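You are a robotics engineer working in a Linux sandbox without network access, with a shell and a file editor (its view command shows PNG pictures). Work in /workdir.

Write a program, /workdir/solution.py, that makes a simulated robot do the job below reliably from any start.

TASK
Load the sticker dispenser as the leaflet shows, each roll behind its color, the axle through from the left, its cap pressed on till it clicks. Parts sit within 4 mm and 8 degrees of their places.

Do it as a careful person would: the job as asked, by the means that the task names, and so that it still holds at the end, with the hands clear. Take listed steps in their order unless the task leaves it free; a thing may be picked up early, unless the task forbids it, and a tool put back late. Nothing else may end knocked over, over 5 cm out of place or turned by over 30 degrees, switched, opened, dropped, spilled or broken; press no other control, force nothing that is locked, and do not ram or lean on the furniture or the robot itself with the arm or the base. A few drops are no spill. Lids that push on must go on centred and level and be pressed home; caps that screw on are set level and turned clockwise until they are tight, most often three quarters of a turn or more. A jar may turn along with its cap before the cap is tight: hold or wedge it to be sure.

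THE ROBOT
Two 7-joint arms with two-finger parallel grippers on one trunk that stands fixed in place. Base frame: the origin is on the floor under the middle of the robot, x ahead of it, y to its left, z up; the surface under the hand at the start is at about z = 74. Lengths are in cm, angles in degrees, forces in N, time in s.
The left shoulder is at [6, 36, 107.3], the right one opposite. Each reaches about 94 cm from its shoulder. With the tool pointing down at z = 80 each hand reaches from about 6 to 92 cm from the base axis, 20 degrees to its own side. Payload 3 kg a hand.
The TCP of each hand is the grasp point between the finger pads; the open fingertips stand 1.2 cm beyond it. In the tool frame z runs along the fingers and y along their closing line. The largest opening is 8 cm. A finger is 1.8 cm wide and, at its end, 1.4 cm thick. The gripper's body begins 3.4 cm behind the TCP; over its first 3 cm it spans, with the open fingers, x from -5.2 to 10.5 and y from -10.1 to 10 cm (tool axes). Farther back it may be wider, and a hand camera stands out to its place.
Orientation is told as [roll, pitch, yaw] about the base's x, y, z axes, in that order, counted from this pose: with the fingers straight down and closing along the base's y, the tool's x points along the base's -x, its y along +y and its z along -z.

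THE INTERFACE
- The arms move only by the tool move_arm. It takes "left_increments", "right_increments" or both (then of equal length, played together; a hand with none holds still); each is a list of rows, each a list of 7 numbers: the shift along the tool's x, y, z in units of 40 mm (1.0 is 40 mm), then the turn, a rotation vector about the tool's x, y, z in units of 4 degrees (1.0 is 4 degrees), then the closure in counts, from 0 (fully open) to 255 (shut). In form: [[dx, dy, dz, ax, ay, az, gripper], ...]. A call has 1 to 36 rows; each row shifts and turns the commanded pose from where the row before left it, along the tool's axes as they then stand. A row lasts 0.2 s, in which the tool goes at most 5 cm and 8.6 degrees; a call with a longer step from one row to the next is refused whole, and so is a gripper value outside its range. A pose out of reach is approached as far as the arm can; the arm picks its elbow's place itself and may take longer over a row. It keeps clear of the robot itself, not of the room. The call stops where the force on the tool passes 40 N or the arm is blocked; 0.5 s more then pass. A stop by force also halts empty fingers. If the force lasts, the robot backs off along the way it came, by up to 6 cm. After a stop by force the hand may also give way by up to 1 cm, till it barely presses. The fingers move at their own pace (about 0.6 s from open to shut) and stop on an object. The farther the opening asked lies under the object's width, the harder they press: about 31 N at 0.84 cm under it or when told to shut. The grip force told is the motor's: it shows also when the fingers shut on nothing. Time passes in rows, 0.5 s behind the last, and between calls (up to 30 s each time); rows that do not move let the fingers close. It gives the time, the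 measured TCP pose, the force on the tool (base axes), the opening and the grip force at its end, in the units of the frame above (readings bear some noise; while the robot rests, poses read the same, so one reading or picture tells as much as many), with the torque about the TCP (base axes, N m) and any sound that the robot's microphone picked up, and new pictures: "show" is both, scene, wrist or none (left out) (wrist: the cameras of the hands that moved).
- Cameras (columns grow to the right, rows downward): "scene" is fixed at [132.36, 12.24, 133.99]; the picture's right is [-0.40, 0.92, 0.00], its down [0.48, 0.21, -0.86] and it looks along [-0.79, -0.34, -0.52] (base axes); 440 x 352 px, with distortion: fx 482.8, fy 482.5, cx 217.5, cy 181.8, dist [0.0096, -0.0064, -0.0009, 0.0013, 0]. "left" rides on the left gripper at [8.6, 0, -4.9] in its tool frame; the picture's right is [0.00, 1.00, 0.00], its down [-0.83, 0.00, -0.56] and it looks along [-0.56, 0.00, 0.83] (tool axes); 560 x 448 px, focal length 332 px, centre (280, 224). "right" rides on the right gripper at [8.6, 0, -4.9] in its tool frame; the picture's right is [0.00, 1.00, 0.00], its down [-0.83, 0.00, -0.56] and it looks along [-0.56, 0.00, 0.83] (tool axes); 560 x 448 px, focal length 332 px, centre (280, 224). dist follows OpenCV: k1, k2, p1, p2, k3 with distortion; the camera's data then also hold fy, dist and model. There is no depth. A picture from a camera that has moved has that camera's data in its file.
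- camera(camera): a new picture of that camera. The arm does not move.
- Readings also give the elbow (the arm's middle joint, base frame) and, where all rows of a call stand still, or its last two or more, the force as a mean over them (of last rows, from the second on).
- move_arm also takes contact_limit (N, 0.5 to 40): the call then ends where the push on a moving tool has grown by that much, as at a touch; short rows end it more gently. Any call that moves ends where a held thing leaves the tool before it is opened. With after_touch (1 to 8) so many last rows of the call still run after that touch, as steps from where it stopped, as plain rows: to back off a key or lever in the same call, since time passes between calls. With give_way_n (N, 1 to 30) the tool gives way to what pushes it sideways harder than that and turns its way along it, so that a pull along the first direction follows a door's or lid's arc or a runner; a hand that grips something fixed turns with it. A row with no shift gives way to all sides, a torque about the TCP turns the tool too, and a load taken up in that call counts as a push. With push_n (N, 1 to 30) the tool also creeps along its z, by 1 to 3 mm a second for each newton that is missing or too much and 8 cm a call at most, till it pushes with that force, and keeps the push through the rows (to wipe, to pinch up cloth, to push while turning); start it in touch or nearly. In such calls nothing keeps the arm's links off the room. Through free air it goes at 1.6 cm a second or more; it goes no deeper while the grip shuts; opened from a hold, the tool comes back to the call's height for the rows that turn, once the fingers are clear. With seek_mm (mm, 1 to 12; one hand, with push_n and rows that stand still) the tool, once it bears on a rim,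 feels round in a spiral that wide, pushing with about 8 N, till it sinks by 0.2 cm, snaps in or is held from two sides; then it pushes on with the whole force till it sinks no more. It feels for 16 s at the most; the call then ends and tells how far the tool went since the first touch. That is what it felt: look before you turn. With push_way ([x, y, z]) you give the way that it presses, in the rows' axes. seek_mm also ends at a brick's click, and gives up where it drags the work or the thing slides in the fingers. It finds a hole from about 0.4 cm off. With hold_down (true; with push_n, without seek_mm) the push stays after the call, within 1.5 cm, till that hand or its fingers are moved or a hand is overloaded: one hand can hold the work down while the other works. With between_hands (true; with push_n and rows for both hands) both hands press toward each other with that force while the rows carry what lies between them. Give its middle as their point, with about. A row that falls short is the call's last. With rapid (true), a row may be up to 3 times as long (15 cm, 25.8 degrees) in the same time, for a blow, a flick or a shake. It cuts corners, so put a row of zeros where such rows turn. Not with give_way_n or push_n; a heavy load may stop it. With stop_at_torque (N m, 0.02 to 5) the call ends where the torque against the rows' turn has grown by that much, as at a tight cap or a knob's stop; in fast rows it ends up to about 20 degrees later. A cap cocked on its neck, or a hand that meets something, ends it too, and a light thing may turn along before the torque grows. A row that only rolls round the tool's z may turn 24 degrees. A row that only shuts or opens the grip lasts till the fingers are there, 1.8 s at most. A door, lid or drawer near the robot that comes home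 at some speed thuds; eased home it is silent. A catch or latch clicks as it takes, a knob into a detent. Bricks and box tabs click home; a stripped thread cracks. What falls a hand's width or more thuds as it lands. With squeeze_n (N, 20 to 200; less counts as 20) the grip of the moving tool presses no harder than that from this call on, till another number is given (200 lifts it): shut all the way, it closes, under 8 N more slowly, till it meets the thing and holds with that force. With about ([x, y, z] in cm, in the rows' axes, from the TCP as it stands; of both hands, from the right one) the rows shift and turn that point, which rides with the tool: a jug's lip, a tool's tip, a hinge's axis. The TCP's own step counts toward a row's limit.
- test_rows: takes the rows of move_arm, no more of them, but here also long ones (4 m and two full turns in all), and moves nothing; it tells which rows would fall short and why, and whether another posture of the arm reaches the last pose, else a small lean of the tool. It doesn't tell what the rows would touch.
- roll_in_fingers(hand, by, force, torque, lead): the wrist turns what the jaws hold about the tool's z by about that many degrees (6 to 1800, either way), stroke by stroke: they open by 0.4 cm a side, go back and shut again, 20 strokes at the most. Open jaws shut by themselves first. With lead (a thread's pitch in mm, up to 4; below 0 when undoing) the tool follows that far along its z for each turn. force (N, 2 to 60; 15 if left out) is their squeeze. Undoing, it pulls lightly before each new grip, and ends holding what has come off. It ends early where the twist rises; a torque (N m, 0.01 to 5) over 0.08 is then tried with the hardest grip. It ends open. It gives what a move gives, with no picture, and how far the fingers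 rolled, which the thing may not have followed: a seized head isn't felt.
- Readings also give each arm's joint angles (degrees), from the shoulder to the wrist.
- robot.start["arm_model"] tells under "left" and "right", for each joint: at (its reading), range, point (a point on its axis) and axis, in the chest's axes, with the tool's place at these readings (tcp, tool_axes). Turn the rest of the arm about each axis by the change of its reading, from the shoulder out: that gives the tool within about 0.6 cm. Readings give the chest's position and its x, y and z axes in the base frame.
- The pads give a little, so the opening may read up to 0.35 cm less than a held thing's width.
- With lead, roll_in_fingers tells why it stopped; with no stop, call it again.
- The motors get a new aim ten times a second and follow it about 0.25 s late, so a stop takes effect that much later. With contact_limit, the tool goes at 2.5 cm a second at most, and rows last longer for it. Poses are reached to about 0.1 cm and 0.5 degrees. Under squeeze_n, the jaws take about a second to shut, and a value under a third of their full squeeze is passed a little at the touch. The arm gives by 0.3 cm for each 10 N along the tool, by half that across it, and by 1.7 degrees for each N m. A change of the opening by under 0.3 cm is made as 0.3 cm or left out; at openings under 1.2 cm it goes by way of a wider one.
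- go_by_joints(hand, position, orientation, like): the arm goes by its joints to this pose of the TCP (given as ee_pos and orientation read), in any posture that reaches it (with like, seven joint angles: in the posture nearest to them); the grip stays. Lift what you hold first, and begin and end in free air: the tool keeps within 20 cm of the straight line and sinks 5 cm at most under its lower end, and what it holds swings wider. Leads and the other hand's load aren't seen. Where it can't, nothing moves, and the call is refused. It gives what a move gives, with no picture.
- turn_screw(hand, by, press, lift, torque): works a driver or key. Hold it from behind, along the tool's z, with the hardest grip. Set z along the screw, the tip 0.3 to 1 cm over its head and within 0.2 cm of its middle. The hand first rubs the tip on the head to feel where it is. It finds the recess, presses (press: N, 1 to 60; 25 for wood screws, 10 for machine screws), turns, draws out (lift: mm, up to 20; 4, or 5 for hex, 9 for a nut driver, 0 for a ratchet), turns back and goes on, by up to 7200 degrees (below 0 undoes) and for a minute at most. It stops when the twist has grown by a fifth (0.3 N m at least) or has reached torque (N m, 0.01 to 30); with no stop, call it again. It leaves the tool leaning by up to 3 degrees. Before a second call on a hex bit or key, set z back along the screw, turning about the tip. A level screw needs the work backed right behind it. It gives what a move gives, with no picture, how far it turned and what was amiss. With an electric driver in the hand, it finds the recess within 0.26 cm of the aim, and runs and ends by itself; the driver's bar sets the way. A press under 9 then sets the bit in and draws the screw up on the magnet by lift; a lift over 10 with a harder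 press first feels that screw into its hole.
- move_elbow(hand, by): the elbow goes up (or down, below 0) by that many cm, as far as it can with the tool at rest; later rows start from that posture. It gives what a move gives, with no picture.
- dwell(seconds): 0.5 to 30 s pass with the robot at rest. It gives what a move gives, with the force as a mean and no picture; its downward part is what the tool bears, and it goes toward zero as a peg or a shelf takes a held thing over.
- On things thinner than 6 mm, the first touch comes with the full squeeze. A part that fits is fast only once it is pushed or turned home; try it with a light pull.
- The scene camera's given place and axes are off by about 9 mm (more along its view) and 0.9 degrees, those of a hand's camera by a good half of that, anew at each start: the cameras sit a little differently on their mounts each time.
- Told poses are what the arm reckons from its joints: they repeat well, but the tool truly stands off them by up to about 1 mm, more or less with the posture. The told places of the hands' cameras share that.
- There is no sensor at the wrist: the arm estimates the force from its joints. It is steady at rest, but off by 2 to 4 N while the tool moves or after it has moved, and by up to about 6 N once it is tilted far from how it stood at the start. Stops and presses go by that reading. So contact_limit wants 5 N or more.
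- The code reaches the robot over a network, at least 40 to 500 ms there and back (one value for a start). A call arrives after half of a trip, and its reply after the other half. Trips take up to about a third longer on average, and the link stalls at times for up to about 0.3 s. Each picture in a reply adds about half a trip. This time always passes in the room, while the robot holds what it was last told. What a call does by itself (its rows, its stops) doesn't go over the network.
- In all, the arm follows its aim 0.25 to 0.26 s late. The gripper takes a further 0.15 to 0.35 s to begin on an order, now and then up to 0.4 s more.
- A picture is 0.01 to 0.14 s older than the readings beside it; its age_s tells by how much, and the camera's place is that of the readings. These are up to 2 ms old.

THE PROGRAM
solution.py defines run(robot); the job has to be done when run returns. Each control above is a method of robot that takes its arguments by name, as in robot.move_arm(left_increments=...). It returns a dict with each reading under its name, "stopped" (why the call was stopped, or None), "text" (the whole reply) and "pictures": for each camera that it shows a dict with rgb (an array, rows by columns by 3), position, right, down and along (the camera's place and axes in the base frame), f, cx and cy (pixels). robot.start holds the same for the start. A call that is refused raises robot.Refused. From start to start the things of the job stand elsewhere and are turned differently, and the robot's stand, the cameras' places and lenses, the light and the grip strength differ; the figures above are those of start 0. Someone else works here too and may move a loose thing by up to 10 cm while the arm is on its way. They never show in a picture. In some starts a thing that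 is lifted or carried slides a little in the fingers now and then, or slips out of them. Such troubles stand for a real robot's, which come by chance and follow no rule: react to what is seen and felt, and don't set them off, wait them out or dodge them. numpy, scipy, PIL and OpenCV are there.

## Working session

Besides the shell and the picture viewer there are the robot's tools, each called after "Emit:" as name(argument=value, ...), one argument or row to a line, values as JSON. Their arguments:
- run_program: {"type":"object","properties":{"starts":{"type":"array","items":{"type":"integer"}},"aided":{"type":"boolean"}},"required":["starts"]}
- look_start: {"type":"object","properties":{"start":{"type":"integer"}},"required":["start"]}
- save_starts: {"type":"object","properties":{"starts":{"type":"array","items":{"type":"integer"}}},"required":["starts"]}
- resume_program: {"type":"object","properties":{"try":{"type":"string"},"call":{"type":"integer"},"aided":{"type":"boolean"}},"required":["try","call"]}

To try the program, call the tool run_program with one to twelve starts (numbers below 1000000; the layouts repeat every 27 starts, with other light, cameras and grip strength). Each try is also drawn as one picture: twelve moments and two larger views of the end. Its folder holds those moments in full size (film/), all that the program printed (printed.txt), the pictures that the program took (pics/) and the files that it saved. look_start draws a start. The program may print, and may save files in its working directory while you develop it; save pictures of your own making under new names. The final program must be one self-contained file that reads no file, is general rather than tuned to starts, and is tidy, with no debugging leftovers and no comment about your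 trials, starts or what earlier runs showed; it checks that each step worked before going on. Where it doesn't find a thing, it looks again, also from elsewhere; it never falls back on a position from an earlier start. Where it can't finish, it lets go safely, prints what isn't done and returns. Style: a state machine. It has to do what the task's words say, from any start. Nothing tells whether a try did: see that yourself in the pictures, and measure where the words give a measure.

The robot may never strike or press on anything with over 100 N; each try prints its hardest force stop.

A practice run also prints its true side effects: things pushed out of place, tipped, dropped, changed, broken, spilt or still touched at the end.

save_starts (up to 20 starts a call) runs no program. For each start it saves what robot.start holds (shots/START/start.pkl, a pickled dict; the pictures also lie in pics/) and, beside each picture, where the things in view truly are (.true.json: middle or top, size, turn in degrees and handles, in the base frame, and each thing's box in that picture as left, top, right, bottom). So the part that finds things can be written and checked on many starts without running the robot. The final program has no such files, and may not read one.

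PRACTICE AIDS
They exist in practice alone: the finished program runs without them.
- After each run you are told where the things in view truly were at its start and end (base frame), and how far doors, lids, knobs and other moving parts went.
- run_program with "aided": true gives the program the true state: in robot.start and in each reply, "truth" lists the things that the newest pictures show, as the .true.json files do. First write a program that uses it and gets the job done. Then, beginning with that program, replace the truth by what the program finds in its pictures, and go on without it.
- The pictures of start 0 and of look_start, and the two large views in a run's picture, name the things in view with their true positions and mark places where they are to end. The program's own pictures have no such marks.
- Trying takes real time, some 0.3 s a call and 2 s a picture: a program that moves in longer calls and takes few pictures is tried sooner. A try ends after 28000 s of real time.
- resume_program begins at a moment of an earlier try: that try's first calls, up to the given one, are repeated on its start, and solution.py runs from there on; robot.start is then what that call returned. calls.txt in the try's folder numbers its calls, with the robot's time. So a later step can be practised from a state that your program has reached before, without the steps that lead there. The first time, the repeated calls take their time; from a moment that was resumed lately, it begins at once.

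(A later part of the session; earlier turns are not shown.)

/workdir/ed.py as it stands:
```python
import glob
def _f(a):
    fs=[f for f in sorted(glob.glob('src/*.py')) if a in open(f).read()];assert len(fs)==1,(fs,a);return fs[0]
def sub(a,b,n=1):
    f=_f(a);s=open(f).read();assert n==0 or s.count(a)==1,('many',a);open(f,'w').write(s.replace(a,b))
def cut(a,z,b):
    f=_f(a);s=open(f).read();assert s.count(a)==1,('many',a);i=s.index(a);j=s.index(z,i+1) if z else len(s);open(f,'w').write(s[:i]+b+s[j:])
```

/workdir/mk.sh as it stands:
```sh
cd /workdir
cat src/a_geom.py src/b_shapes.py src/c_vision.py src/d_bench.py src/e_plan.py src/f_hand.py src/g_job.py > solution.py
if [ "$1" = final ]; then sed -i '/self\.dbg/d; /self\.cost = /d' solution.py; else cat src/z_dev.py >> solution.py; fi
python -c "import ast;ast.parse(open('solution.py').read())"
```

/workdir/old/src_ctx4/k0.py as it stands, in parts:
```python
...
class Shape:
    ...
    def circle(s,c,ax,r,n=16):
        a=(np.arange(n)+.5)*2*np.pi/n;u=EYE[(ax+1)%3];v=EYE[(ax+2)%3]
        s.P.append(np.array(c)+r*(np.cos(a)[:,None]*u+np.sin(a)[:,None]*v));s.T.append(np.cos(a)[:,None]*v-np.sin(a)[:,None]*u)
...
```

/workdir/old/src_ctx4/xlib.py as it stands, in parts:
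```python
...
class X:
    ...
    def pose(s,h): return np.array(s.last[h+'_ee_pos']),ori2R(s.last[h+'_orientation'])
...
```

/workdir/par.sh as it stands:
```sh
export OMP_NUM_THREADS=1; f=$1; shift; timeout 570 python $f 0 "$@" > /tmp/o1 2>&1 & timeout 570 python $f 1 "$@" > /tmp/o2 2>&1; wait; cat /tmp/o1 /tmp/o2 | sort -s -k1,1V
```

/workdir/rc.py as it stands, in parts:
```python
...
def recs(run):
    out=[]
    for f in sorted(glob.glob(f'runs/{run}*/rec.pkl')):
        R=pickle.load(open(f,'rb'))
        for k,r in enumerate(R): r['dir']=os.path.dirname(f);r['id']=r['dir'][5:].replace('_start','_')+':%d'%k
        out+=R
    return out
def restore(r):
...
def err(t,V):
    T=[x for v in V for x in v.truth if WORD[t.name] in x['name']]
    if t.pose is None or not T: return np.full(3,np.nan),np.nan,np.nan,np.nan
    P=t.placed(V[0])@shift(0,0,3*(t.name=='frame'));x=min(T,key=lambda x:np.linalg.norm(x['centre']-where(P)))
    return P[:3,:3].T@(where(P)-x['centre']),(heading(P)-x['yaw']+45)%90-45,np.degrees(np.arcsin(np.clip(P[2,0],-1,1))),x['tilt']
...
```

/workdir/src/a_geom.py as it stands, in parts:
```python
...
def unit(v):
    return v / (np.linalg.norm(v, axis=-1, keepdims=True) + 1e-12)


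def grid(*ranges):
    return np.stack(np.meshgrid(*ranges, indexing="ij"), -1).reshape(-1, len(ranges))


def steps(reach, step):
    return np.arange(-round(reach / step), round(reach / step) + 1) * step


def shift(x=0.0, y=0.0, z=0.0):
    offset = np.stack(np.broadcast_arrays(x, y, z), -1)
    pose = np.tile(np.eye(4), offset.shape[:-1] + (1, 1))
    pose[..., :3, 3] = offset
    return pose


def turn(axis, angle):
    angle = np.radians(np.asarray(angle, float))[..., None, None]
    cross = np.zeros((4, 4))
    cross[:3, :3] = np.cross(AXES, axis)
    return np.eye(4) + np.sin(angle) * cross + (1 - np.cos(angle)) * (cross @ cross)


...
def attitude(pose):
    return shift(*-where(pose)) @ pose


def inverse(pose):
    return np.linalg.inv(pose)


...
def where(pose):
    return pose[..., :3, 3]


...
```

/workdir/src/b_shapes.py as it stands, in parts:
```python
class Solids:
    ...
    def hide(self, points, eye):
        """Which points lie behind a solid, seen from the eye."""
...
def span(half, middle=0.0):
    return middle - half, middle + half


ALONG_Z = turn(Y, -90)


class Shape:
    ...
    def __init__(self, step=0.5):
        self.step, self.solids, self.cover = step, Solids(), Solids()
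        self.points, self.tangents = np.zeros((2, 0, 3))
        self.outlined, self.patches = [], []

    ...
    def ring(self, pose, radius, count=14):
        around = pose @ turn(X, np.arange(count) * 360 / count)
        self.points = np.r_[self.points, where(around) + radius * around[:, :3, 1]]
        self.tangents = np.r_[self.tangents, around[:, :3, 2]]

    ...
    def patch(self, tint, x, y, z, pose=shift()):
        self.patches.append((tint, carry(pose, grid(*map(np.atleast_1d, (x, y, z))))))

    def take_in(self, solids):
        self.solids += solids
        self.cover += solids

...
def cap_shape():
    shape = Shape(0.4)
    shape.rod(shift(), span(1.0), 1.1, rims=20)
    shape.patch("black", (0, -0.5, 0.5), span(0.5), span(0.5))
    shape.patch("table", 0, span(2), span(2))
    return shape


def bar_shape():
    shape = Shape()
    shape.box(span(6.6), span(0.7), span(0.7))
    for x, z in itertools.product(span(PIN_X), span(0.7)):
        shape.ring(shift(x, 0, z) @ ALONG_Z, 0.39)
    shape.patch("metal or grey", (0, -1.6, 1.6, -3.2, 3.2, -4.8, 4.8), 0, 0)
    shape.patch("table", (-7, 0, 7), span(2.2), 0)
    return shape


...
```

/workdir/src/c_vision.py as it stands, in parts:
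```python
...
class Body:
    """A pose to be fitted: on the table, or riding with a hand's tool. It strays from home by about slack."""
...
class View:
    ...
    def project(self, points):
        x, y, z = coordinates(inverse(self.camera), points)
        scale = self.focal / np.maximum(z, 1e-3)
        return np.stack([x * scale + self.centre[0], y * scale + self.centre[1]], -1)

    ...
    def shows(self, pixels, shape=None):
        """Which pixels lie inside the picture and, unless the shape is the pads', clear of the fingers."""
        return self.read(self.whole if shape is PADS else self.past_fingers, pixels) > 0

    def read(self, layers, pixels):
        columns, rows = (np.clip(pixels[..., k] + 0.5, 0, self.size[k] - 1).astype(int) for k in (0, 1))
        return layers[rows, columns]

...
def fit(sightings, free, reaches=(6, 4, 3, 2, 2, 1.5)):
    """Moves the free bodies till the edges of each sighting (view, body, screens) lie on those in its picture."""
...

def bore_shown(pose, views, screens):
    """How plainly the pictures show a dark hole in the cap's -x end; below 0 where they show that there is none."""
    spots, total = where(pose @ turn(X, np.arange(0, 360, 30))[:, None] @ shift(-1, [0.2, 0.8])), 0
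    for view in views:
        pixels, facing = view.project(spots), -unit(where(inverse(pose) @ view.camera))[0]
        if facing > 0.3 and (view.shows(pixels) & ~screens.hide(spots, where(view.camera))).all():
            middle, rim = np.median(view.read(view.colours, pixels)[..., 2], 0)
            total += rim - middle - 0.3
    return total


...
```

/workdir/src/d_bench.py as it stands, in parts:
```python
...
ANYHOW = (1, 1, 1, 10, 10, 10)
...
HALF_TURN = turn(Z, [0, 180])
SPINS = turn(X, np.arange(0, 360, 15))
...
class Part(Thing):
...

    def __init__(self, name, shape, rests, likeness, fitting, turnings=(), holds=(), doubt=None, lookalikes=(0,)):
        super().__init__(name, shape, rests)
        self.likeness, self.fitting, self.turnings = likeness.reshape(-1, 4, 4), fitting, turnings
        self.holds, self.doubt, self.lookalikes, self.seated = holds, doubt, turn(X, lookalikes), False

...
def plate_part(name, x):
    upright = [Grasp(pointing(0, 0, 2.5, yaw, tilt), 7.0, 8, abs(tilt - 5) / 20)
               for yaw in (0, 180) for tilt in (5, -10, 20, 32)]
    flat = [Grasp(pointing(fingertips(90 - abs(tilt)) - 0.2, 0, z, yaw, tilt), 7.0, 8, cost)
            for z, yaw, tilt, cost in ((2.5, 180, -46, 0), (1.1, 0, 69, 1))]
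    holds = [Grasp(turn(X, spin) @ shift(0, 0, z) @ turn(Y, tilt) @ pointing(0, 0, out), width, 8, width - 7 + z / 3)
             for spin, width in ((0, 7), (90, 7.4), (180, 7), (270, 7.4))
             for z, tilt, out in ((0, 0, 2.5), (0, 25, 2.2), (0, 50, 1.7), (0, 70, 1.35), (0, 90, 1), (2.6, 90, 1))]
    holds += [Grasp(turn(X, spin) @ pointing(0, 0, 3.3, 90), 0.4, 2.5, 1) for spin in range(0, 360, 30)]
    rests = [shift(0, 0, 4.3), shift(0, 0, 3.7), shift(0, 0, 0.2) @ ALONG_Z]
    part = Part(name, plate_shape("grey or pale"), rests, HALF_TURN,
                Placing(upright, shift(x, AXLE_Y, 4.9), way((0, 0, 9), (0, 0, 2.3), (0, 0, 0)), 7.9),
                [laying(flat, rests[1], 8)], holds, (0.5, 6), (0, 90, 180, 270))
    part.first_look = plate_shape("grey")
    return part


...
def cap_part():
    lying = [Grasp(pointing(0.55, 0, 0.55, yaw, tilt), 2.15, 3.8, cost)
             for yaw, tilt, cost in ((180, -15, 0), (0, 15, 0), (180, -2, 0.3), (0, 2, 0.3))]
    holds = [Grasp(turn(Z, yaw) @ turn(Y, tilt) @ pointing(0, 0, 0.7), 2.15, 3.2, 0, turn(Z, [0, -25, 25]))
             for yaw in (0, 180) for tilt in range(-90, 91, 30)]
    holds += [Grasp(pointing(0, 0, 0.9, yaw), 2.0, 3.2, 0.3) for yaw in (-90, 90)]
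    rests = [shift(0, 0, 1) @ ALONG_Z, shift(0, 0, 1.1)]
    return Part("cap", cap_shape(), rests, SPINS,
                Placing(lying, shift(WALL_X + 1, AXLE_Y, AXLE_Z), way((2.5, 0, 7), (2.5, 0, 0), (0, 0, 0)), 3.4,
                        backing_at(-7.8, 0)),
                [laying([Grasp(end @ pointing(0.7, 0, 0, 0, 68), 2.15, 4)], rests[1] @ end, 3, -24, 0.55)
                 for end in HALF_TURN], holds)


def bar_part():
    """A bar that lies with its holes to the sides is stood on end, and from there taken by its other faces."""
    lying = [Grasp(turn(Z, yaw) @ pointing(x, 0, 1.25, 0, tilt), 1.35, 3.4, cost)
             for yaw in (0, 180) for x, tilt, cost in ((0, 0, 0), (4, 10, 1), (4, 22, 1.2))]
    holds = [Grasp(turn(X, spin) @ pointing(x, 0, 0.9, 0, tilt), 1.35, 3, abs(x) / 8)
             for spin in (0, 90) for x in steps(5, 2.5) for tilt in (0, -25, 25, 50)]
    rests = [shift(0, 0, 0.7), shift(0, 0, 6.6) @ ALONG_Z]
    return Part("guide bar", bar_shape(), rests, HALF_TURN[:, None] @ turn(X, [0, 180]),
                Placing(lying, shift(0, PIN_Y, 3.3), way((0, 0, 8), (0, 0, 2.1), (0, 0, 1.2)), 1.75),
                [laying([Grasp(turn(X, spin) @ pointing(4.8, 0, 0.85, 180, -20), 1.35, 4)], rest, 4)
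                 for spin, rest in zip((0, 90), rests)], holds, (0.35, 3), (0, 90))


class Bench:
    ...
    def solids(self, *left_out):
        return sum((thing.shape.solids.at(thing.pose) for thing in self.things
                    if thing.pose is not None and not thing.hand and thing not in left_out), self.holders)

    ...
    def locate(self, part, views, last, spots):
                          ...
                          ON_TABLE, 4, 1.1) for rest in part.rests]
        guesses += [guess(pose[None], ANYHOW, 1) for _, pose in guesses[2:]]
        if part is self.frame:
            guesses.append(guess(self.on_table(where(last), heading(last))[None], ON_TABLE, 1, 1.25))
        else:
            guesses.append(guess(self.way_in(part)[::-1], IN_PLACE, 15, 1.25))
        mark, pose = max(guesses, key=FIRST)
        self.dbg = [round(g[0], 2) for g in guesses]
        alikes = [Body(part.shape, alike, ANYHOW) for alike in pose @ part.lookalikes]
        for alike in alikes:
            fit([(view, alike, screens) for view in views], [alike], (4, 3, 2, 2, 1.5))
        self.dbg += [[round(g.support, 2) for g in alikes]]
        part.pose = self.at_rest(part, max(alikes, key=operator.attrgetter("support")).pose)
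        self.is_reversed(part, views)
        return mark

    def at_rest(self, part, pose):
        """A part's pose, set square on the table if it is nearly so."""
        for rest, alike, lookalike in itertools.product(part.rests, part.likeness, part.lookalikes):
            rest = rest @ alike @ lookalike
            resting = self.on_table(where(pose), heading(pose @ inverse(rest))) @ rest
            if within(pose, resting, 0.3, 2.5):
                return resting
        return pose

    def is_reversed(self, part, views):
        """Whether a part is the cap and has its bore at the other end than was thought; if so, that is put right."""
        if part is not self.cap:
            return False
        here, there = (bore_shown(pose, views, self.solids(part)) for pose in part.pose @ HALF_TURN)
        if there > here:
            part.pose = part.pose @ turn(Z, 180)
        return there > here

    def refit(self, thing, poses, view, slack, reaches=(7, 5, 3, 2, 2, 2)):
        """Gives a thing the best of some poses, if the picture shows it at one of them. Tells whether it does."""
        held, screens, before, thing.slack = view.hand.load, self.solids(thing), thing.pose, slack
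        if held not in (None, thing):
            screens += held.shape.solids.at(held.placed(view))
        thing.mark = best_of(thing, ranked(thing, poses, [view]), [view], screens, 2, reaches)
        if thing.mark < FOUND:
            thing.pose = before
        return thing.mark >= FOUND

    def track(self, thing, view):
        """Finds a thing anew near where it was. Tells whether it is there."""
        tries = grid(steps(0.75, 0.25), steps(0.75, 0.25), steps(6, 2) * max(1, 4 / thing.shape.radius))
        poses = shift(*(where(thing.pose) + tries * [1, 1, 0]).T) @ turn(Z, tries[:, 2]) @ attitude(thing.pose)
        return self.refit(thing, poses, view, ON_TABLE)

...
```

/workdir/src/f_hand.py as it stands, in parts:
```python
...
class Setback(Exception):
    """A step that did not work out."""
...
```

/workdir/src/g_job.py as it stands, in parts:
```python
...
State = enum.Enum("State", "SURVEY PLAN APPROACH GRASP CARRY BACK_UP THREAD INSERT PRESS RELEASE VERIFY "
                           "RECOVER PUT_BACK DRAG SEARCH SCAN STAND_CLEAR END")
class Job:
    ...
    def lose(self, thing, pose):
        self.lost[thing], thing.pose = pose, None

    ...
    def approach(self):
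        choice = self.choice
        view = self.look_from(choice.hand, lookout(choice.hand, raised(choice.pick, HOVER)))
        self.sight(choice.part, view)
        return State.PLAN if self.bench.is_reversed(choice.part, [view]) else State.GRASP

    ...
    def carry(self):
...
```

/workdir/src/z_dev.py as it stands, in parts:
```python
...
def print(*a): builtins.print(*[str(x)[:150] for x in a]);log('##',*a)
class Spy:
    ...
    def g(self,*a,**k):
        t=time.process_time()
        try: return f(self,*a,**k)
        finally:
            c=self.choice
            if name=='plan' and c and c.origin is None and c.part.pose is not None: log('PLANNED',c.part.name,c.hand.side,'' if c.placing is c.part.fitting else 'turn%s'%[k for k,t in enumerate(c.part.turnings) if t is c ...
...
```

View /workdir/v/a.png

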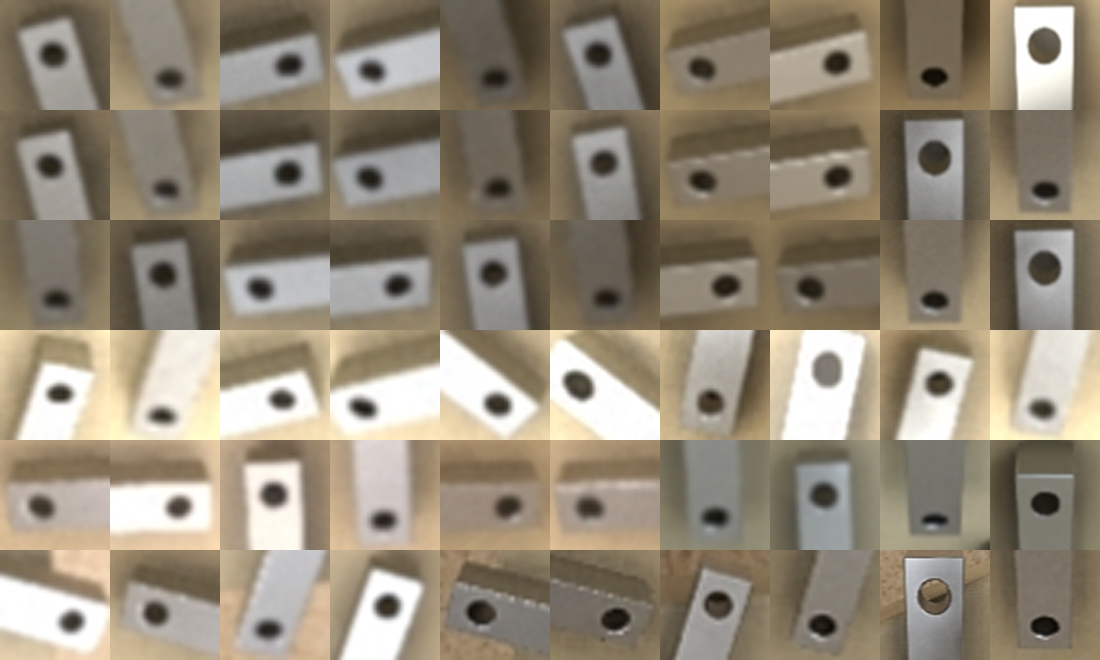

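```bash
cd /workdir && cat > q.py <<'EOF'
from ed import *
sub('''        self.outlined, self.patches = [], []''','''        self.outlined, self.patches, self.bores = [], [], []''')
sub('''    def take_in(self''','''    def bore(self, mouth, face):
        """A dark hole that opens toward its mouth's -x, with points of the face beside it."""
        self.bores.append((mouth, circle(mouth, 0.2), face))

    def take_in(self''')
sub('''ALONG_Z = turn(Y, -90)
''','''def circle(pose, radius, count=12):
    """Points round a pose's x."""
    return where(pose @ turn(X, np.arange(count) * 360 / count) @ shift(0, radius))


ALONG_Z = turn(Y, -90)
''')
cut('''        around = pose @ turn(X, np.arange(count)''','''    def box''','''        self.points = np.r_[self.points, circle(pose, radius, count)]
        self.tangents = np.r_[self.tangents, circle(attitude(pose) @ turn(X, 90), 1, count)]

''')
sub('''    shape.patch("black", (0, -0.5, 0.5)''','''    shape.bore(shift(-1), circle(shift(-1), 0.8))
    shape.patch("black", (0, -0.5, 0.5)''')
sub('''        shape.ring(shift(x, 0, z) @ ALONG_Z, 0.39)
''','''        mouth = shift(x, 0, z) @ turn(Y, 90 * np.sign(z))
        shape.ring(mouth, 0.39)
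        shape.bore(mouth, grid(span(0.2, 0.82 * x), steps(0.3, 0.3), [z]))
''')
cut('''def bore_shown''','''PADS = ''','''def bores_shown(shape, pose, views, screens):
    """How plainly the pictures show a shape's dark holes; below 0 where they show that there are none."""
    total = 0
    for view, (mouth, *spots) in itertools.product(views, shape.bores):
        points, facing = carry(pose, np.vstack(spots)), -unit(where(inverse(pose @ mouth) @ view.camera))[0]
        pixels = view.project(points)
        if facing > 0.3 and (view.shows(pixels) & ~screens.hide(points, where(view.camera))).all():
            hole, face = map(np.median, np.split(view.read(view.colours, pixels)[:, 2], [len(spots[0])]))
            total += face - hole - 0.3
    return total


''')
cut('''        alikes = [Body(part.shape, alike''','''    def at_rest''','''        alikes = [Body(part.shape, alike, ANYHOW) for alike in pose @ part.lookalikes]
        for alike in alikes:
            fit([(view, alike, screens) for view in views], [alike], (4, 3, 2, 2, 1.5))
        self.dbg += [[round(g.support, 2) for g in alikes]]
        part.pose = self.at_rest(part, max(alikes, key=operator.attrgetter("support")).pose)
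        self.is_mistaken(part, views)
        return mark

''')
cut('''    def is_reversed''','''    def refit''','''    def is_mistaken(self, part, views):
        """Whether a part has its bores on other sides than was thought; if so, that is put right."""
        poses = part.pose @ part.lookalikes
        best = np.argmax([bores_shown(part.shape, pose, views, self.solids(part)) for pose in poses])
        part.pose = poses[best]
        return best > 0

''')
sub('bench.is_reversed','bench.is_mistaken')
sub('''holds=(), doubt=None, lookalikes=(0,)):''','''holds=(), doubt=None, lookalikes=shift()):''')
sub('''holds, doubt, turn(X, lookalikes), False''','''holds, doubt, lookalikes.reshape(-1, 4, 4), False''')
sub('''(0.5, 6), (0, 90, 180, 270))''','''(0.5, 6), SPINS[::6])''')
sub('''(0.35, 3), (0, 90))''','''(0.35, 3), turn(X, [0, 90]))''')
sub('''for end in HALF_TURN], holds)''','''for end in HALF_TURN], holds, lookalikes=HALF_TURN)''')
EOF
python q.py 2>&1 | tail -1; cat > t39.py <<'EOF'
from rc import *
import collections
o=collections.defaultdict(list)
for run in ('023','025','03'):
  for r in recs(run):
    if r['name'] in('guide bar','cap') and r['state'] in('search','approach') and r['mark']>(.28 if r['state']=='search' else .17):
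        B,t,V=restore(r);t.pose=r['result']
        if np.linalg.norm(err(t,V)[0])>1: continue
        m=[bores_shown(t.shape,p,V,B.solids(t)) for p in t.pose@t.lookalikes]
        o[t.name,r['state']].append(('%s(%.1f/%.1f)'%(r['id'],*m)) if r['state']=='search' and t.name!='cap' or m[0]-m[1]<.15 else '%.1f'%(m[0]-m[1]))
for k,v in o.items(): print(k,*v)
EOF
python t39.py
```

```text
('cap', 'approach') 0.3 0.9 0.3 0.3 0.3 0.3 0.3 1.2 025_149:35(0.0/0.0) 0.5 0.3 1.3 0.3 0.7 0.3 0.3 0.3 0.3 0.3 0.3 0.3 0.3 0.3 025_156:33(0.0/0.0) 0.3 0.3 0.3 1.5 0.3 0.3 0.3 0.3 0.3 0.3 1.3 0.3 0.3 0.3 0.2 0.3 0.3 1.3 0.3 0.3 0.3 0.3 0.3 0.2 0.8 0.3 033_402:36(0.0/0.0) 0.3 0.3 0.3 1.4 0.3 0.7 0.3 0.3 0.3 033_408:36(0.0/0.0) 0.3 0.3 0.3 0.3 0.3 0.6
('guide bar', 'approach') 0.7 0.6 1.1 1.4 1.7 1.6 1.5 1.6 2.0 2.1 1.6 1.6 2.8 025_153:45(-0.6/0.0) 0.9 0.8 0.9 1.3 1.7 1.6 1.0 1.5 2.0 031_177:51(0.0/1.3) 031_177:53(-0.5/0.0) 1.5 1.3 031_179:58(0.0/1.5) 031_179:60(0.0/1.6) 2.2 2.3 0.8 1.6 2.3 1.5 1.4 1.9 1.3 2.5 1.6 2.1 1.0 1.9
('guide bar', 'search') 023_140:63(0.9/-2.4) 023_147:47(4.4/-1.3) 023_147:48(5.0/-1.3) 023_147:50(5.0/-0.6) 025_152:38(7.3/-0.8) 025_153:44(6.2/-1.2) 025_158:48(6.7/-0.6) 031_177:50(-1.2/4.3) 031_177:58(1.4/-1.0) 031_177:70(1.6/-1.0) 031_179:55(4.4/-1.2) 031_179:57(-1.2/4.5) 031_179:59(-1.2/4.3) 031_179:61(4.1/-1.3) 031_180:44(5.1/-1.3)
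('cap', 'search') 2.6 0.3 0.6 0.5 1.2 0.5 1.5 0.7 1.1 1.2 1.1 5.0
```

```bash
cd /workdir && cat > q.py <<'EOF'
from ed import *
sub('''        return State.PLAN if self.bench.is_mistaken(choice.part, [view]) else State.GRASP
''','''        if self.bench.is_mistaken(choice.part, [view]):
            self.lose(choice.part, choice.part.pose)
            raise Setback(f"the {choice.part.name} does not lie as it should")
        return State.GRASP
''')
EOF
python q.py; cat > t40.py <<'EOF'
from rc import *
import collections
o=collections.defaultdict(list)
R=[r for run in sys.argv[3:] for r in recs(run) if sys.argv[2] in r['name'] and r['state']=='approach' and r['views'][0]['truth']]
for r in R[int(sys.argv[1])::2]:
    B,t,V=restore(r);e0=err(t,V)[0];B.track(t,V[0]);e=err(t,V)[0]
    print(r['id'],'%.2f'%t.mark,e0[:2],e[:2],'BAD'*bool(np.linalg.norm(e[:2])>.3))
EOF
sh par.sh t40.py bar 025 03 | sed 's/  */ /g' | sort -k2 | awk 'NR<5 || /BAD/'; cat svall.sh; sh svall.sh 2>&1 | tail -12 | cut -c1-170
```

```text
025_155:36 0.34 [-0.15 -0.04] [ 0.01 -0.16] 
031_177:51 0.36 [0.13 0. ] [-0.04 -0. ] 
025_153:45 0.38 [-0. 0.02] [ 0.41 -0.08] BAD
033_411:41 0.39 [-0.03 -0.1 ] [-0.04 -0.09] 
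sh par.sh t8.py ${1:-1,1} $(seq 100 126) $(seq 140 168) > /tmp/sv.txt; python - <<'E'
import re,numpy as np
M=[];E=[]
for l in open('/tmp/sv.txt'):
    a=re.findall(r'\[(.*?)\]',l)
    if len(a)<2: print(l.strip()[:100]);continue
    m=np.array(a[0].split(),int);e=np.array(a[1].split(),int)
    if len(m)<10 or np.delete(e,1).max()>9 or e[1]>25: print(l[:150])
    else: M.append(m);E.append(e)
print(len(M),np.min(M,0),np.max(E,0))
E
Traceback (most recent call last):
ValueError: need at least one array to concatenate
File "/workdir/t8.py", line 33, in <module>
File "/workdir/t8.py", line 20, in survey
File "<string>", line 320, in calibrate_on_fingers
for h in hs.values(): calibrate_on_fingers(h,[v for v in V if v.hand is h])
t0=time.time();hs,V=survey_views(i,gain);T=tposes(100+(i-100)%27);B,mk=survey(hs,V)
~~~~~~~~~~~~~~~~~~~~^^^^^^^^^^^^^^^^^^^^^^^^^^^^^^^^^
~~~~~~^^^^^^
48 [31 43 38 44 40 50 33 40 42 53] [ 2 16  4  3  4  2  2  4  3  4]
```

```bash
cd /workdir && sed -i 's/seq 140 168/seq 140 160/' svall.sh; sh mk.sh
```

```text
(no output)
```

Emit:
run_program(
  starts=[412,413,414,415,416,417,418,419,420,421,422,433],
  aided=true,
)

```text
start 412: the program ran to its end; ended at 521 s after 321 calls; force stops 0; side effects: none; picture: runs/034_start412/film.png
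truly, at the start (base frame, cm): dispenser frame middle [55.1, -23.3, 77.0], turned 175.0 degrees; green sticker roll middle [29.9, -17.8, 77.7], turned -38.0 degrees; yellow sticker roll middle [41.9, -18.5, 77.7], turned -39.0 degrees; red sticker roll middle [35.9, -18.1, 77.7], turned -37.0 degrees; spacer plate middle [75.6, -12.6, 78.3], turned 176.0 degrees; spacer plate middle [71.1, -12.3, 78.3], turned 176.0 degrees; dispenser axle middle [58.4, -10.9, 76.3], turned -94.0 degrees; guide bar middle [49.1, -1.6, 74.7], turned -40.0 degrees; axle cap middle [46.7, -9.2, 75.0], turned 62.0 degrees; leaflet middle [46.8, -42.9, 87.3], turned 169.0 degrees
truly, at the end (base frame, cm): dispenser frame middle [53.9, -22.0, 77.0], turned 165.0 degrees; green sticker roll middle [57.6, -24.4, 78.4], turned -105.0 degrees; yellow sticker roll middle [53.6, -23.4, 78.4], turned -105.0 degrees; red sticker roll middle [49.5, -22.3, 78.4], turned -105.0 degrees; spacer plate middle [51.6, -22.9, 78.9], turned 165.0 degrees; spacer plate middle [55.5, -23.9, 78.9], turned -14.0 degrees; dispenser axle middle [53.7, -23.4, 78.3], turned -105.0 degrees; guide bar middle [54.8, -18.6, 77.3], turned -15.0 degrees; axle cap middle [46.7, -21.6, 78.3], turned 75.0 degrees
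The dispenser is loaded.

start 413: the program ran to its end; ended at 495 s after 298 calls; force stops 0; side effects: none; picture: runs/034_start413/film.png
truly, at the start (base frame, cm): dispenser frame middle [56.7, -16.8, 77.0], turned -92.0 degrees; green sticker roll middle [32.2, -15.5, 77.7], turned -31.0 degrees; yellow sticker roll middle [44.2, -14.6, 77.7], turned -31.0 degrees; red sticker roll middle [38.2, -15.0, 77.7], turned -29.0 degrees; spacer plate middle [76.7, -4.1, 78.3], turned -176.0 degrees; spacer plate middle [72.3, -4.5, 78.3], turned -176.0 degrees; dispenser axle middle [59.4, -4.8, 76.3], turned -86.0 degrees; guide bar middle [48.8, 4.0, 74.7], turned 172.0 degrees; axle cap middle [36.0, -2.1, 75.0], turned -59.0 degrees; leaflet middle [61.7, -39.5, 87.3], turned -178.0 degrees
truly, at the end (base frame, cm): dispenser frame middle [57.8, -19.9, 77.0], turned -15.0 degrees; green sticker roll middle [54.3, -17.5, 78.3], turned -105.0 degrees; yellow sticker roll middle [58.2, -18.6, 78.3], turned 75.0 degrees; red sticker roll middle [62.2, -19.7, 78.4], turned 75.0 degrees; spacer plate middle [60.1, -19.1, 78.9], turned 164.0 degrees; spacer plate middle [56.2, -18.1, 78.9], turned 165.0 degrees; dispenser axle middle [58.0, -18.6, 78.3], turned 75.0 degrees; guide bar middle [56.8, -23.2, 77.3], turned -16.0 degrees; axle cap middle [65.0, -20.5, 78.3], turned 74.0 degrees
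The dispenser is loaded.

start 414: the program ran to its end; ended at 627 s after 324 calls; force stops 0; side effects: sticker bar is still touched; picture: runs/034_start414/film.png
truly, at the start (base frame, cm): dispenser frame middle [75.2, -26.0, 77.0], turned -92.0 degrees; green sticker roll middle [33.3, -21.4, 77.7], turned -34.0 degrees; yellow sticker roll middle [45.3, -21.1, 77.7], turned -34.0 degrees; red sticker roll middle [39.3, -21.2, 77.7], turned -33.0 degrees; spacer plate middle [78.4, -12.5, 78.3], turned -179.0 degrees; spacer plate middle [73.9, -12.6, 78.3], turned -179.0 degrees; dispenser axle middle [61.1, -12.2, 76.3], turned -89.0 degrees; guide bar middle [87.1, -8.5, 74.7], turned -19.0 degrees; axle cap middle [46.4, -12.7, 75.0], turned -44.0 degrees; leaflet middle [64.8, -46.9, 87.3], turned -179.0 degrees
truly, at the end (base frame, cm): dispenser frame middle [37.9, -6.0, 77.0], turned -90.0 degrees; green sticker roll middle [39.3, -2.1, 78.4], turned 0.0 degrees; yellow sticker roll middle [39.3, -6.1, 78.3], turned 0.0 degrees; red sticker roll middle [39.4, -10.0, 78.4], turned 0.0 degrees; spacer plate middle [39.3, -4.1, 78.9], turned -90.0 degrees; spacer plate middle [39.3, -8.0, 78.9], turned -90.0 degrees; dispenser axle middle [39.3, -5.9, 78.3], turned 0.0 degrees; guide bar middle [88.0, -1.6, 131.2], turned -4.0 degrees; axle cap middle [39.3, -13.2, 78.3], turned 0.0 degrees
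Setback in APPROACH: the guide bar is not where it should be
Setback in CARRY: there is no free way for the right arm
Setback in CARRY: there is no free way for the right arm
Setback in PUT_BACK: there is no free way for the right arm
Setback in PUT_BACK: there is no free way for the right arm
Setback in PUT_BACK: there is no free way for the right arm
Setback in PUT_BACK: there is no free way for the right arm
Setback in PUT_BACK: there is no free way for the right arm
Setback in PUT_BACK: a pose is out of reach
Setback in PUT_BACK: a pose is out of reach
Setback in PUT_BACK: a pose is out of reach
Setback in PUT_BACK: a pose is out of reach
Setback in PUT_BACK: a pose is out of reach
Setback in PUT_BACK: a pose is out of reach
Setback in PUT_BACK: a pose is out of reach
Setback in PUT_BACK: a pose is out of reach
Setback in PUT_BACK: a pose is out of reach
Setback in PUT_BACK: a pose is out of reach
Setback in PUT_BACK: a pose is out of reach
Setback in PUT_BACK: a pose is out of reach
Setback in PUT_BACK: a pose is out of reach
Setback in PUT_BACK: a pose is out of reach
Setback in PUT_BACK: a pose is out of reach
Not in place: guide bar

start 415: the program ran to its end; ended at 644 s after 388 calls; force stops 0; side effects: none; picture: runs/034_start415/film.png
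truly, at the start (base frame, cm): dispenser frame middle [65.1, -11.0, 77.0], turned 101.0 degrees; green sticker roll middle [33.6, -11.2, 77.7], turned -30.0 degrees; yellow sticker roll middle [45.6, -10.2, 77.7], turned -30.0 degrees; red sticker roll middle [39.6, -10.7, 77.7], turned -29.0 degrees; spacer plate middle [78.0, 0.8, 78.3], turned -175.0 degrees; spacer plate middle [73.5, 0.4, 78.3], turned -175.0 degrees; dispenser axle middle [60.7, -0.2, 76.3], turned -85.0 degrees; guide bar middle [46.2, 9.4, 74.7], turned -40.0 degrees; axle cap middle [39.0, 1.3, 75.0], turned 88.0 degrees; leaflet middle [62.8, -33.1, 87.3], turned -173.0 degrees
truly, at the end (base frame, cm): dispenser frame middle [58.1, -12.0, 77.0], turned -16.0 degrees; green sticker roll middle [54.7, -9.6, 78.4], turned 74.0 degrees; yellow sticker roll middle [58.6, -10.7, 78.4], turned 74.0 degrees; red sticker roll middle [62.3, -11.7, 78.3], turned 74.0 degrees; spacer plate middle [60.4, -11.3, 78.9], turned -16.0 degrees; spacer plate middle [56.6, -10.1, 78.9], turned 165.0 degrees; dispenser axle middle [58.3, -10.6, 78.3], turned 74.0 degrees; guide bar middle [57.2, -15.3, 77.3], turned 165.0 degrees; axle cap middle [65.3, -12.6, 78.3], turned -106.0 degrees
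Setback in GRASP: stopped in row 4 (left hand): the held thing left the tool; the commanded pose is now the measured one
Setback in CARRY: stopped (left hand): the held thing left the tool; the commanded pose is now the measured one
The dispenser is loaded.

start 416: the program ran to its end; ended at 1330 s after 667 calls; force stops 0; side effects: none; picture: runs/034_start416/film.png
truly, at the start (base frame, cm): dispenser frame middle [70.8, -18.8, 77.0], turned 4.0 degrees; green sticker roll middle [41.7, -13.0, 77.7], turned -34.0 degrees; yellow sticker roll middle [53.7, -12.7, 77.7], turned -34.0 degrees; red sticker roll middle [47.7, -12.9, 77.7], turned -33.0 degrees; spacer plate middle [86.7, -4.0, 78.3], turned -179.0 degrees; spacer plate middle [82.2, -4.1, 78.3], turned -179.0 degrees; dispenser axle middle [69.4, -3.8, 76.3], turned -89.0 degrees; guide bar middle [43.6, -1.7, 74.7], turned -176.0 degrees; axle cap middle [63.9, 4.9, 75.0], turned 70.0 degrees; leaflet middle [65.5, -38.8, 87.3], turned 179.0 degrees
truly, at the end (base frame, cm): dispenser frame middle [68.5, -16.6, 77.0], turned -45.0 degrees; green sticker roll middle [66.5, -12.8, 78.4], turned 45.0 degrees; yellow sticker roll middle [69.5, -15.6, 78.3], turned -135.0 degrees; red sticker roll middle [72.2, -18.3, 78.4], turned -135.0 degrees; spacer plate middle [71.0, -17.1, 78.9], turned -45.0 degrees; spacer plate middle [68.1, -14.3, 78.9], turned -45.0 degrees; dispenser axle middle [69.0, -3.8, 76.3], turned 92.0 degrees; guide bar middle [43.6, -1.7, 74.7], turned -176.0 degrees; axle cap middle [63.9, 4.9, 75.0], turned 70.0 degrees
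Setback in THREAD: a pose is out of reach
Setback in THREAD: a pose is out of reach
Setback in THREAD: a pose is out of reach
Setback in THREAD: a pose is out of reach
Setback in THREAD: a pose is out of reach
Setback in THREAD: a pose is out of reach
Setback in THREAD: a pose is out of reach
Setback in THREAD: a pose is out of reach
Setback in THREAD: a pose is out of reach
Setback in THREAD: a pose is out of reach
Setback in THREAD: a pose is out of reach
Setback in THREAD: a pose is out of reach
Not in place: axle, cap, guide bar

start 417: the program ran to its end; ended at 846 s after 411 calls; force stops 1, the hardest at 40 N; side effects: none; picture: runs/034_start417/film.png
truly, at the start (base frame, cm): dispenser frame middle [78.5, -20.3, 77.0], turned -13.0 degrees; green sticker roll middle [37.6, -16.7, 77.7], turned -32.0 degrees; yellow sticker roll middle [49.6, -16.1, 77.7], turned -32.0 degrees; red sticker roll middle [43.6, -16.4, 77.7], turned -31.0 degrees; spacer plate middle [82.3, -6.4, 78.3], turned -177.0 degrees; spacer plate middle [77.9, -6.6, 78.3], turned -177.0 degrees; dispenser axle middle [65.0, -6.7, 76.3], turned -87.0 degrees; guide bar middle [56.7, 3.2, 74.7], turned 72.0 degrees; axle cap middle [58.8, -17.5, 75.0], turned -151.0 degrees; leaflet middle [64.8, -41.0, 87.3], turned -177.0 degrees
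truly, at the end (base frame, cm): dispenser frame middle [44.0, 0.8, 77.0], turned 90.0 degrees; green sticker roll middle [42.6, -3.3, 78.4], turned 0.0 degrees; yellow sticker roll middle [42.6, 0.9, 78.4], turned 180.0 degrees; red sticker roll middle [42.6, 4.8, 78.3], turned 180.0 degrees; spacer plate middle [42.6, 2.9, 78.9], turned 90.0 degrees; spacer plate middle [42.6, -1.1, 78.9], turned 90.0 degrees; dispenser axle middle [42.6, 0.7, 78.3], turned 180.0 degrees; guide bar middle [47.3, 0.9, 77.3], turned 90.0 degrees; axle cap middle [42.6, 8.0, 78.3], turned 180.0 degrees
Setback in GRASP: the right hand met something on its way
Setback in GRASP: stopped in row 1 (right hand): the force on the tool passed its limit at 40 N (the readings are from after the stop); the commanded 
The dispenser is loaded.

start 418: the program ran to its end; ended at 536 s after 318 calls; force stops 0; side effects: none; picture: runs/034_start418/film.png
truly, at the start (base frame, cm): dispenser frame middle [59.0, -15.1, 77.0], turned -2.0 degrees; green sticker roll middle [28.9, -13.5, 77.7], turned -33.0 degrees; yellow sticker roll middle [40.9, -13.1, 77.7], turned -33.0 degrees; red sticker roll middle [34.9, -13.3, 77.7], turned -32.0 degrees; spacer plate middle [73.8, -3.9, 78.3], turned -178.0 degrees; spacer plate middle [69.3, -4.1, 78.3], turned -178.0 degrees; dispenser axle middle [56.5, -3.9, 76.3], turned -88.0 degrees; guide bar middle [69.6, 6.2, 74.7], turned -160.0 degrees; axle cap middle [49.2, 6.2, 75.0], turned -59.0 degrees; leaflet middle [62.3, -38.5, 87.3], turned -178.0 degrees
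truly, at the end (base frame, cm): dispenser frame middle [54.2, -18.0, 77.0], turned -15.0 degrees; green sticker roll middle [50.5, -15.6, 78.3], turned -105.0 degrees; yellow sticker roll middle [54.4, -16.6, 78.3], turned 75.0 degrees; red sticker roll middle [58.2, -17.7, 78.4], turned 75.0 degrees; spacer plate middle [52.6, -16.1, 78.9], turned 165.0 degrees; spacer plate middle [56.4, -17.2, 78.9], turned -15.0 degrees; dispenser axle middle [54.4, -16.6, 78.3], turned 75.0 degrees; guide bar middle [53.3, -21.3, 77.3], turned 165.0 degrees; axle cap middle [61.4, -18.5, 78.3], turned 75.0 degrees
Setback in GRASP: stopped in row 4 (left hand): the held thing left the tool; the commanded pose is now the measured one
The dispenser is loaded.

start 419: the program ran to its end; ended at 489 s after 272 calls; force stops 0; side effects: none; picture: runs/034_start419/film.png
truly, at the start (base frame, cm): dispenser frame middle [61.1, -22.1, 77.0], turned 15.0 degrees; green sticker roll middle [31.2, -15.6, 77.7], turned -36.0 degrees; yellow sticker roll middle [43.2, -15.9, 77.7], turned -36.0 degrees; red sticker roll middle [37.2, -15.8, 77.7], turned -35.0 degrees; spacer plate middle [76.6, -8.6, 78.3], turned 179.0 degrees; spacer plate middle [72.1, -8.5, 78.3], turned 179.0 degrees; dispenser axle middle [59.4, -7.6, 76.3], turned -91.0 degrees; guide bar middle [35.0, -6.1, 74.7], turned -32.0 degrees; axle cap middle [44.0, -2.4, 75.0], turned 106.0 degrees; leaflet middle [55.8, -41.7, 87.3], turned 177.0 degrees
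truly, at the end (base frame, cm): dispenser frame middle [56.2, -18.0, 77.0], turned -15.0 degrees; green sticker roll middle [52.6, -15.6, 78.3], turned 75.0 degrees; yellow sticker roll middle [56.6, -16.7, 78.4], turned 75.0 degrees; red sticker roll middle [60.3, -17.6, 78.3], turned 75.0 degrees; spacer plate middle [58.5, -17.2, 78.9], turned 165.0 degrees; spacer plate middle [54.6, -16.2, 78.9], turned -15.0 degrees; dispenser axle middle [56.4, -16.6, 78.3], turned 75.0 degrees; guide bar middle [55.2, -21.3, 77.3], turned 165.0 degrees; axle cap middle [63.4, -18.5, 78.3], turned -105.0 degrees
The dispenser is loaded.

start 420: the program ran to its end; ended at 458 s after 289 calls; force stops 0; side effects: none; picture: runs/034_start420/film.png
truly, at the start (base frame, cm): dispenser frame middle [58.9, -23.0, 77.0], turned -109.0 degrees; green sticker roll middle [28.8, -16.5, 77.7], turned -38.0 degrees; yellow sticker roll middle [40.8, -17.2, 77.7], turned -38.0 degrees; red sticker roll middle [34.8, -16.9, 77.7], turned -37.0 degrees; spacer plate middle [74.4, -11.0, 78.3], turned 177.0 degrees; spacer plate middle [69.9, -10.7, 78.3], turned 177.0 degrees; dispenser axle middle [57.2, -9.4, 76.3], turned -93.0 degrees; guide bar middle [46.3, -5.6, 74.7], turned -88.0 degrees; axle cap middle [52.5, -3.1, 75.0], turned 57.0 degrees; leaflet middle [52.4, -44.2, 87.3], turned 178.0 degrees
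truly, at the end (base frame, cm): dispenser frame middle [54.1, -22.1, 77.0], turned -15.0 degrees; green sticker roll middle [50.6, -19.7, 78.4], turned 75.0 degrees; yellow sticker roll middle [54.5, -20.7, 78.4], turned 75.0 degrees; red sticker roll middle [58.6, -21.8, 78.3], turned 75.0 degrees; spacer plate middle [56.5, -21.2, 78.9], turned 165.0 degrees; spacer plate middle [52.6, -20.2, 78.9], turned -15.0 degrees; dispenser axle middle [54.3, -20.7, 78.3], turned 75.0 degrees; guide bar middle [53.2, -25.3, 77.3], turned 165.0 degrees; axle cap middle [61.4, -22.6, 78.3], turned -105.0 degrees
The dispenser is loaded.

start 421: the program ran to its end; ended at 455 s after 287 calls; force stops 0; side effects: none; picture: runs/034_start421/film.png
truly, at the start (base frame, cm): dispenser frame middle [63.6, -17.9, 77.0], turned -65.0 degrees; green sticker roll middle [32.6, -16.2, 77.7], turned -31.0 degrees; yellow sticker roll middle [44.6, -15.5, 77.7], turned -31.0 degrees; red sticker roll middle [38.6, -15.9, 77.7], turned -30.0 degrees; spacer plate middle [77.3, -5.4, 78.3], turned -176.0 degrees; spacer plate middle [72.8, -5.7, 78.3], turned -176.0 degrees; dispenser axle middle [60.0, -5.9, 76.3], turned -86.0 degrees; guide bar middle [61.5, 4.7, 74.7], turned -85.0 degrees; axle cap middle [51.2, 2.7, 75.0], turned 109.0 degrees; leaflet middle [61.2, -41.0, 87.3], turned -179.0 degrees
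truly, at the end (base frame, cm): dispenser frame middle [58.2, -20.0, 77.0], turned -15.0 degrees; green sticker roll middle [54.7, -17.5, 78.3], turned 75.0 degrees; yellow sticker roll middle [58.5, -18.6, 78.4], turned 75.0 degrees; red sticker roll middle [62.4, -19.7, 78.3], turned -105.0 degrees; spacer plate middle [60.5, -19.2, 78.9], turned 165.0 degrees; spacer plate middle [56.6, -18.1, 78.9], turned 165.0 degrees; dispenser axle middle [58.4, -18.6, 78.3], turned 75.0 degrees; guide bar middle [57.3, -23.3, 77.3], turned 165.0 degrees; axle cap middle [65.4, -20.5, 78.3], turned -105.0 degrees
The dispenser is loaded.

start 422: the program ran to its end; ended at 458 s after 287 calls; force stops 0; side effects: none; picture: runs/034_start422/film.png
truly, at the start (base frame, cm): dispenser frame middle [78.8, -5.8, 77.0], turned 43.0 degrees; green sticker roll middle [52.5, -20.6, 77.7], turned 3.0 degrees; yellow sticker roll middle [61.9, -13.2, 77.7], turned 3.0 degrees; red sticker roll middle [57.2, -16.9, 77.7], turned 4.0 degrees; spacer plate middle [83.1, 13.6, 78.3], turned -142.0 degrees; spacer plate middle [79.6, 10.8, 78.3], turned -142.0 degrees; dispenser axle middle [69.2, 3.4, 76.3], turned -52.0 degrees; guide bar middle [54.7, 6.2, 74.7], turned -164.0 degrees; axle cap middle [55.2, -2.7, 75.0], turned 22.0 degrees; leaflet middle [86.2, -24.7, 87.3], turned -138.0 degrees
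truly, at the end (base frame, cm): dispenser frame middle [46.0, -8.0, 77.0], turned -60.0 degrees; green sticker roll middle [45.3, -3.9, 78.4], turned 30.0 degrees; yellow sticker roll middle [47.3, -7.4, 78.4], turned 30.0 degrees; red sticker roll middle [49.3, -10.8, 78.3], turned -150.0 degrees; spacer plate middle [48.2, -9.0, 78.9], turned -59.0 degrees; spacer plate middle [46.2, -5.6, 78.9], turned 120.0 degrees; dispenser axle middle [47.2, -7.2, 78.3], turned 30.0 degrees; guide bar middle [43.1, -9.7, 77.3], turned 120.0 degrees; axle cap middle [50.8, -13.5, 78.3], turned 30.0 degrees
The dispenser is loaded.

start 433: the program ran to its end; ended at 525 s after 294 calls; force stops 0; side effects: none; picture: runs/034_start433/film.png
truly, at the start (base frame, cm): dispenser frame middle [61.1, -15.2, 77.0], turned -8.0 degrees; green sticker roll middle [35.4, -14.5, 77.7], turned -29.0 degrees; yellow sticker roll middle [47.3, -13.2, 77.7], turned -29.0 degrees; red sticker roll middle [41.3, -13.9, 77.7], turned -27.0 degrees; spacer plate middle [79.5, -1.6, 78.3], turned -174.0 degrees; spacer plate middle [75.0, -2.1, 78.3], turned -174.0 degrees; dispenser axle middle [62.2, -2.9, 76.3], turned -84.0 degrees; guide bar middle [80.1, 8.7, 74.7], turned 161.0 degrees; axle cap middle [50.1, -2.5, 75.0], turned 68.0 degrees; leaflet middle [70.0, -37.5, 87.3], turned -172.0 degrees
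truly, at the end (base frame, cm): dispenser frame middle [60.2, -16.2, 77.0], turned -15.0 degrees; green sticker roll middle [56.6, -13.7, 78.3], turned 75.0 degrees; yellow sticker roll middle [60.6, -14.8, 78.3], turned 75.0 degrees; red sticker roll middle [64.4, -15.9, 78.4], turned 75.0 degrees; spacer plate middle [58.7, -14.3, 78.9], turned -15.0 degrees; spacer plate middle [62.5, -15.4, 78.9], turned -15.0 degrees; dispenser axle middle [60.5, -14.8, 78.3], turned 75.0 degrees; guide bar middle [59.3, -19.5, 77.3], turned 165.0 degrees; axle cap middle [67.5, -16.7, 78.3], turned -105.0 degrees
The dispenser is loaded.
```

```bash
cd /workdir; sed -n '/PLANNED guide/,$p' runs/034_start414/log.txt | sed 's/ mo / /; s/, /,/g; s/  */ /g' | cut -c1-150 | head -42
```

```text
PLANNED guide bar right 5 [83.48 -7.22 75.95] -> [37.99 -6.04 74. ] -90 0s
APPROACH
 249 go r 490.4 [83.46,-7.23,84.95] F [-1.6,-2.0,-2.1] g 8.0 [22,60,0,62,-21,43,-125] 
TRACK 39 appr guide bar 0.00 moved [ 0. -0. 0.] [0. 0. 0.] err [-0.1 8.67 0. ] yaw -15.1 tilt 0.0/0 
## Setback in APPROACH: the guide bar is not where it should be
RECOVER
 252 r 493.5 [83.45,-7.22,84.96] F [-1.6,-1.9,-2.2] g 8.0 
SEARCH
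 253 go r 498.1 [74.25,-8.56,96.85] F [0.2,-2.7,-0.5] g 8.0 [22,36,0,82,-2,57,24] 
 256 go r 503.1 [82.31,-20.54,96.84] F [-0.9,-0.9,0.8] g 8.0 [9,49,2,61,2,68,-58] 
 259 go r 508.4 [41.99,-28.04,130.01] F [0.8,-1.4,-0.3] g 8.0 [10,-31,1,115,1,96,12] 
 261 go l 513.1 [79.83,9.4,96.51] F [-1.0,-0.8,-0.1] g 0.0 [18,44,0,71,14,56,-56] 
 263 l 516.1 [79.81,9.42,96.49] F [-1.0,-0.4,0.0] g 7.96 
LOCATE 40 guide bar 3 0.64 [0.63,0.0,0.64,0.13,0.63,0.13,0.0,[0.71,0.64]] err [-0. -0.05 0. ] yaw -0.1 tilt 0.0/0 [90.01 -0.25 74.7 ]
SEARCH
PLAN
PLANNED guide bar right turn[] 0 [85.02 0.11 75.6 ] -> [ 72. -27. 74.] -30 1s
APPROACH
 265 go l 523.9 [42.02,30.04,130.01] F [0.2,0.0,-0.4] g 7.96 [9,-32,0,116,0,96,9] 
 267 go r 530.9 [85.02,0.16,84.58] F [-0.2,-0.6,-1.3] g 8.0 [23,70,3,49,-3,37,-180] 
TRACK 41 appr guide bar 0.52 moved [-0.02 0.08 -0. ] [-0. -0. -0.] err [-0.02 0.03 -0. ] yaw -0.1 tilt 0.0/0 
GRASP
 270 go r 536.1 [85.08,0.02,84.61] F [2.5,1.7,-2.7] g 8.0 [25,66,-1,59,-67,23,-94] 
 272 r 539.3 [85.07,0.04,84.61] F [2.5,1.8,-2.7] g 3.02 
 273 r 543.6 [85.05,-0.02,76.14] F [0.1,-1.0,-3.0] g 3.02 
 274 r 544.7 [84.99,0.06,76.12] F [2.7,-0.6,-3.4] g 3.02 
 275 r 545.8 [85.11,0.08,76.13] F [1.9,0.4,-5.4] g 3.02 
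 276 r 546.9 [84.98,0.03,76.09] F [3.3,-0.6,-5.0] g 3.02 
 277 r 549.4 [85.0,0.07,75.66] F [2.0,-0.6,-1.6] g 3.02 row 8 (right hand): TOUCH,as far along as the tool got 
 278 r 550.9 [85.0,0.07,75.66] F [2.2,-0.6,-1.9] g 1.39 
 279 r 552.9 [85.07,-0.11,84.52] F [0.9,-0.3,-4.7] g 1.39 
 280 r 554.2 [85.1,-0.09,87.53] F [2.4,-1.7,-4.7] g 1.39 
CARRY
 281 r 557.6 [85.06,-0.1,92.54] F [0.4,-1.2,-3.2] g 1.39 
## Setback in CARRY: there is no free way for the right arm
RECOVER
 282 r 558.7 [85.05,-0.08,92.53] F [0.3,-1.1,-3.0] g 1.39 
CARRY
 283 r 562.1 [85.08,-0.06,97.5] F [2.7,-0.3,-4.1] g 1.39 
## Setback in CARRY: there is no free way for the right arm
RECOVER
 284 r 563.2 [85.08,-0.05,97.47] F [2.6,0.0,-4.0] g 1.39 
```

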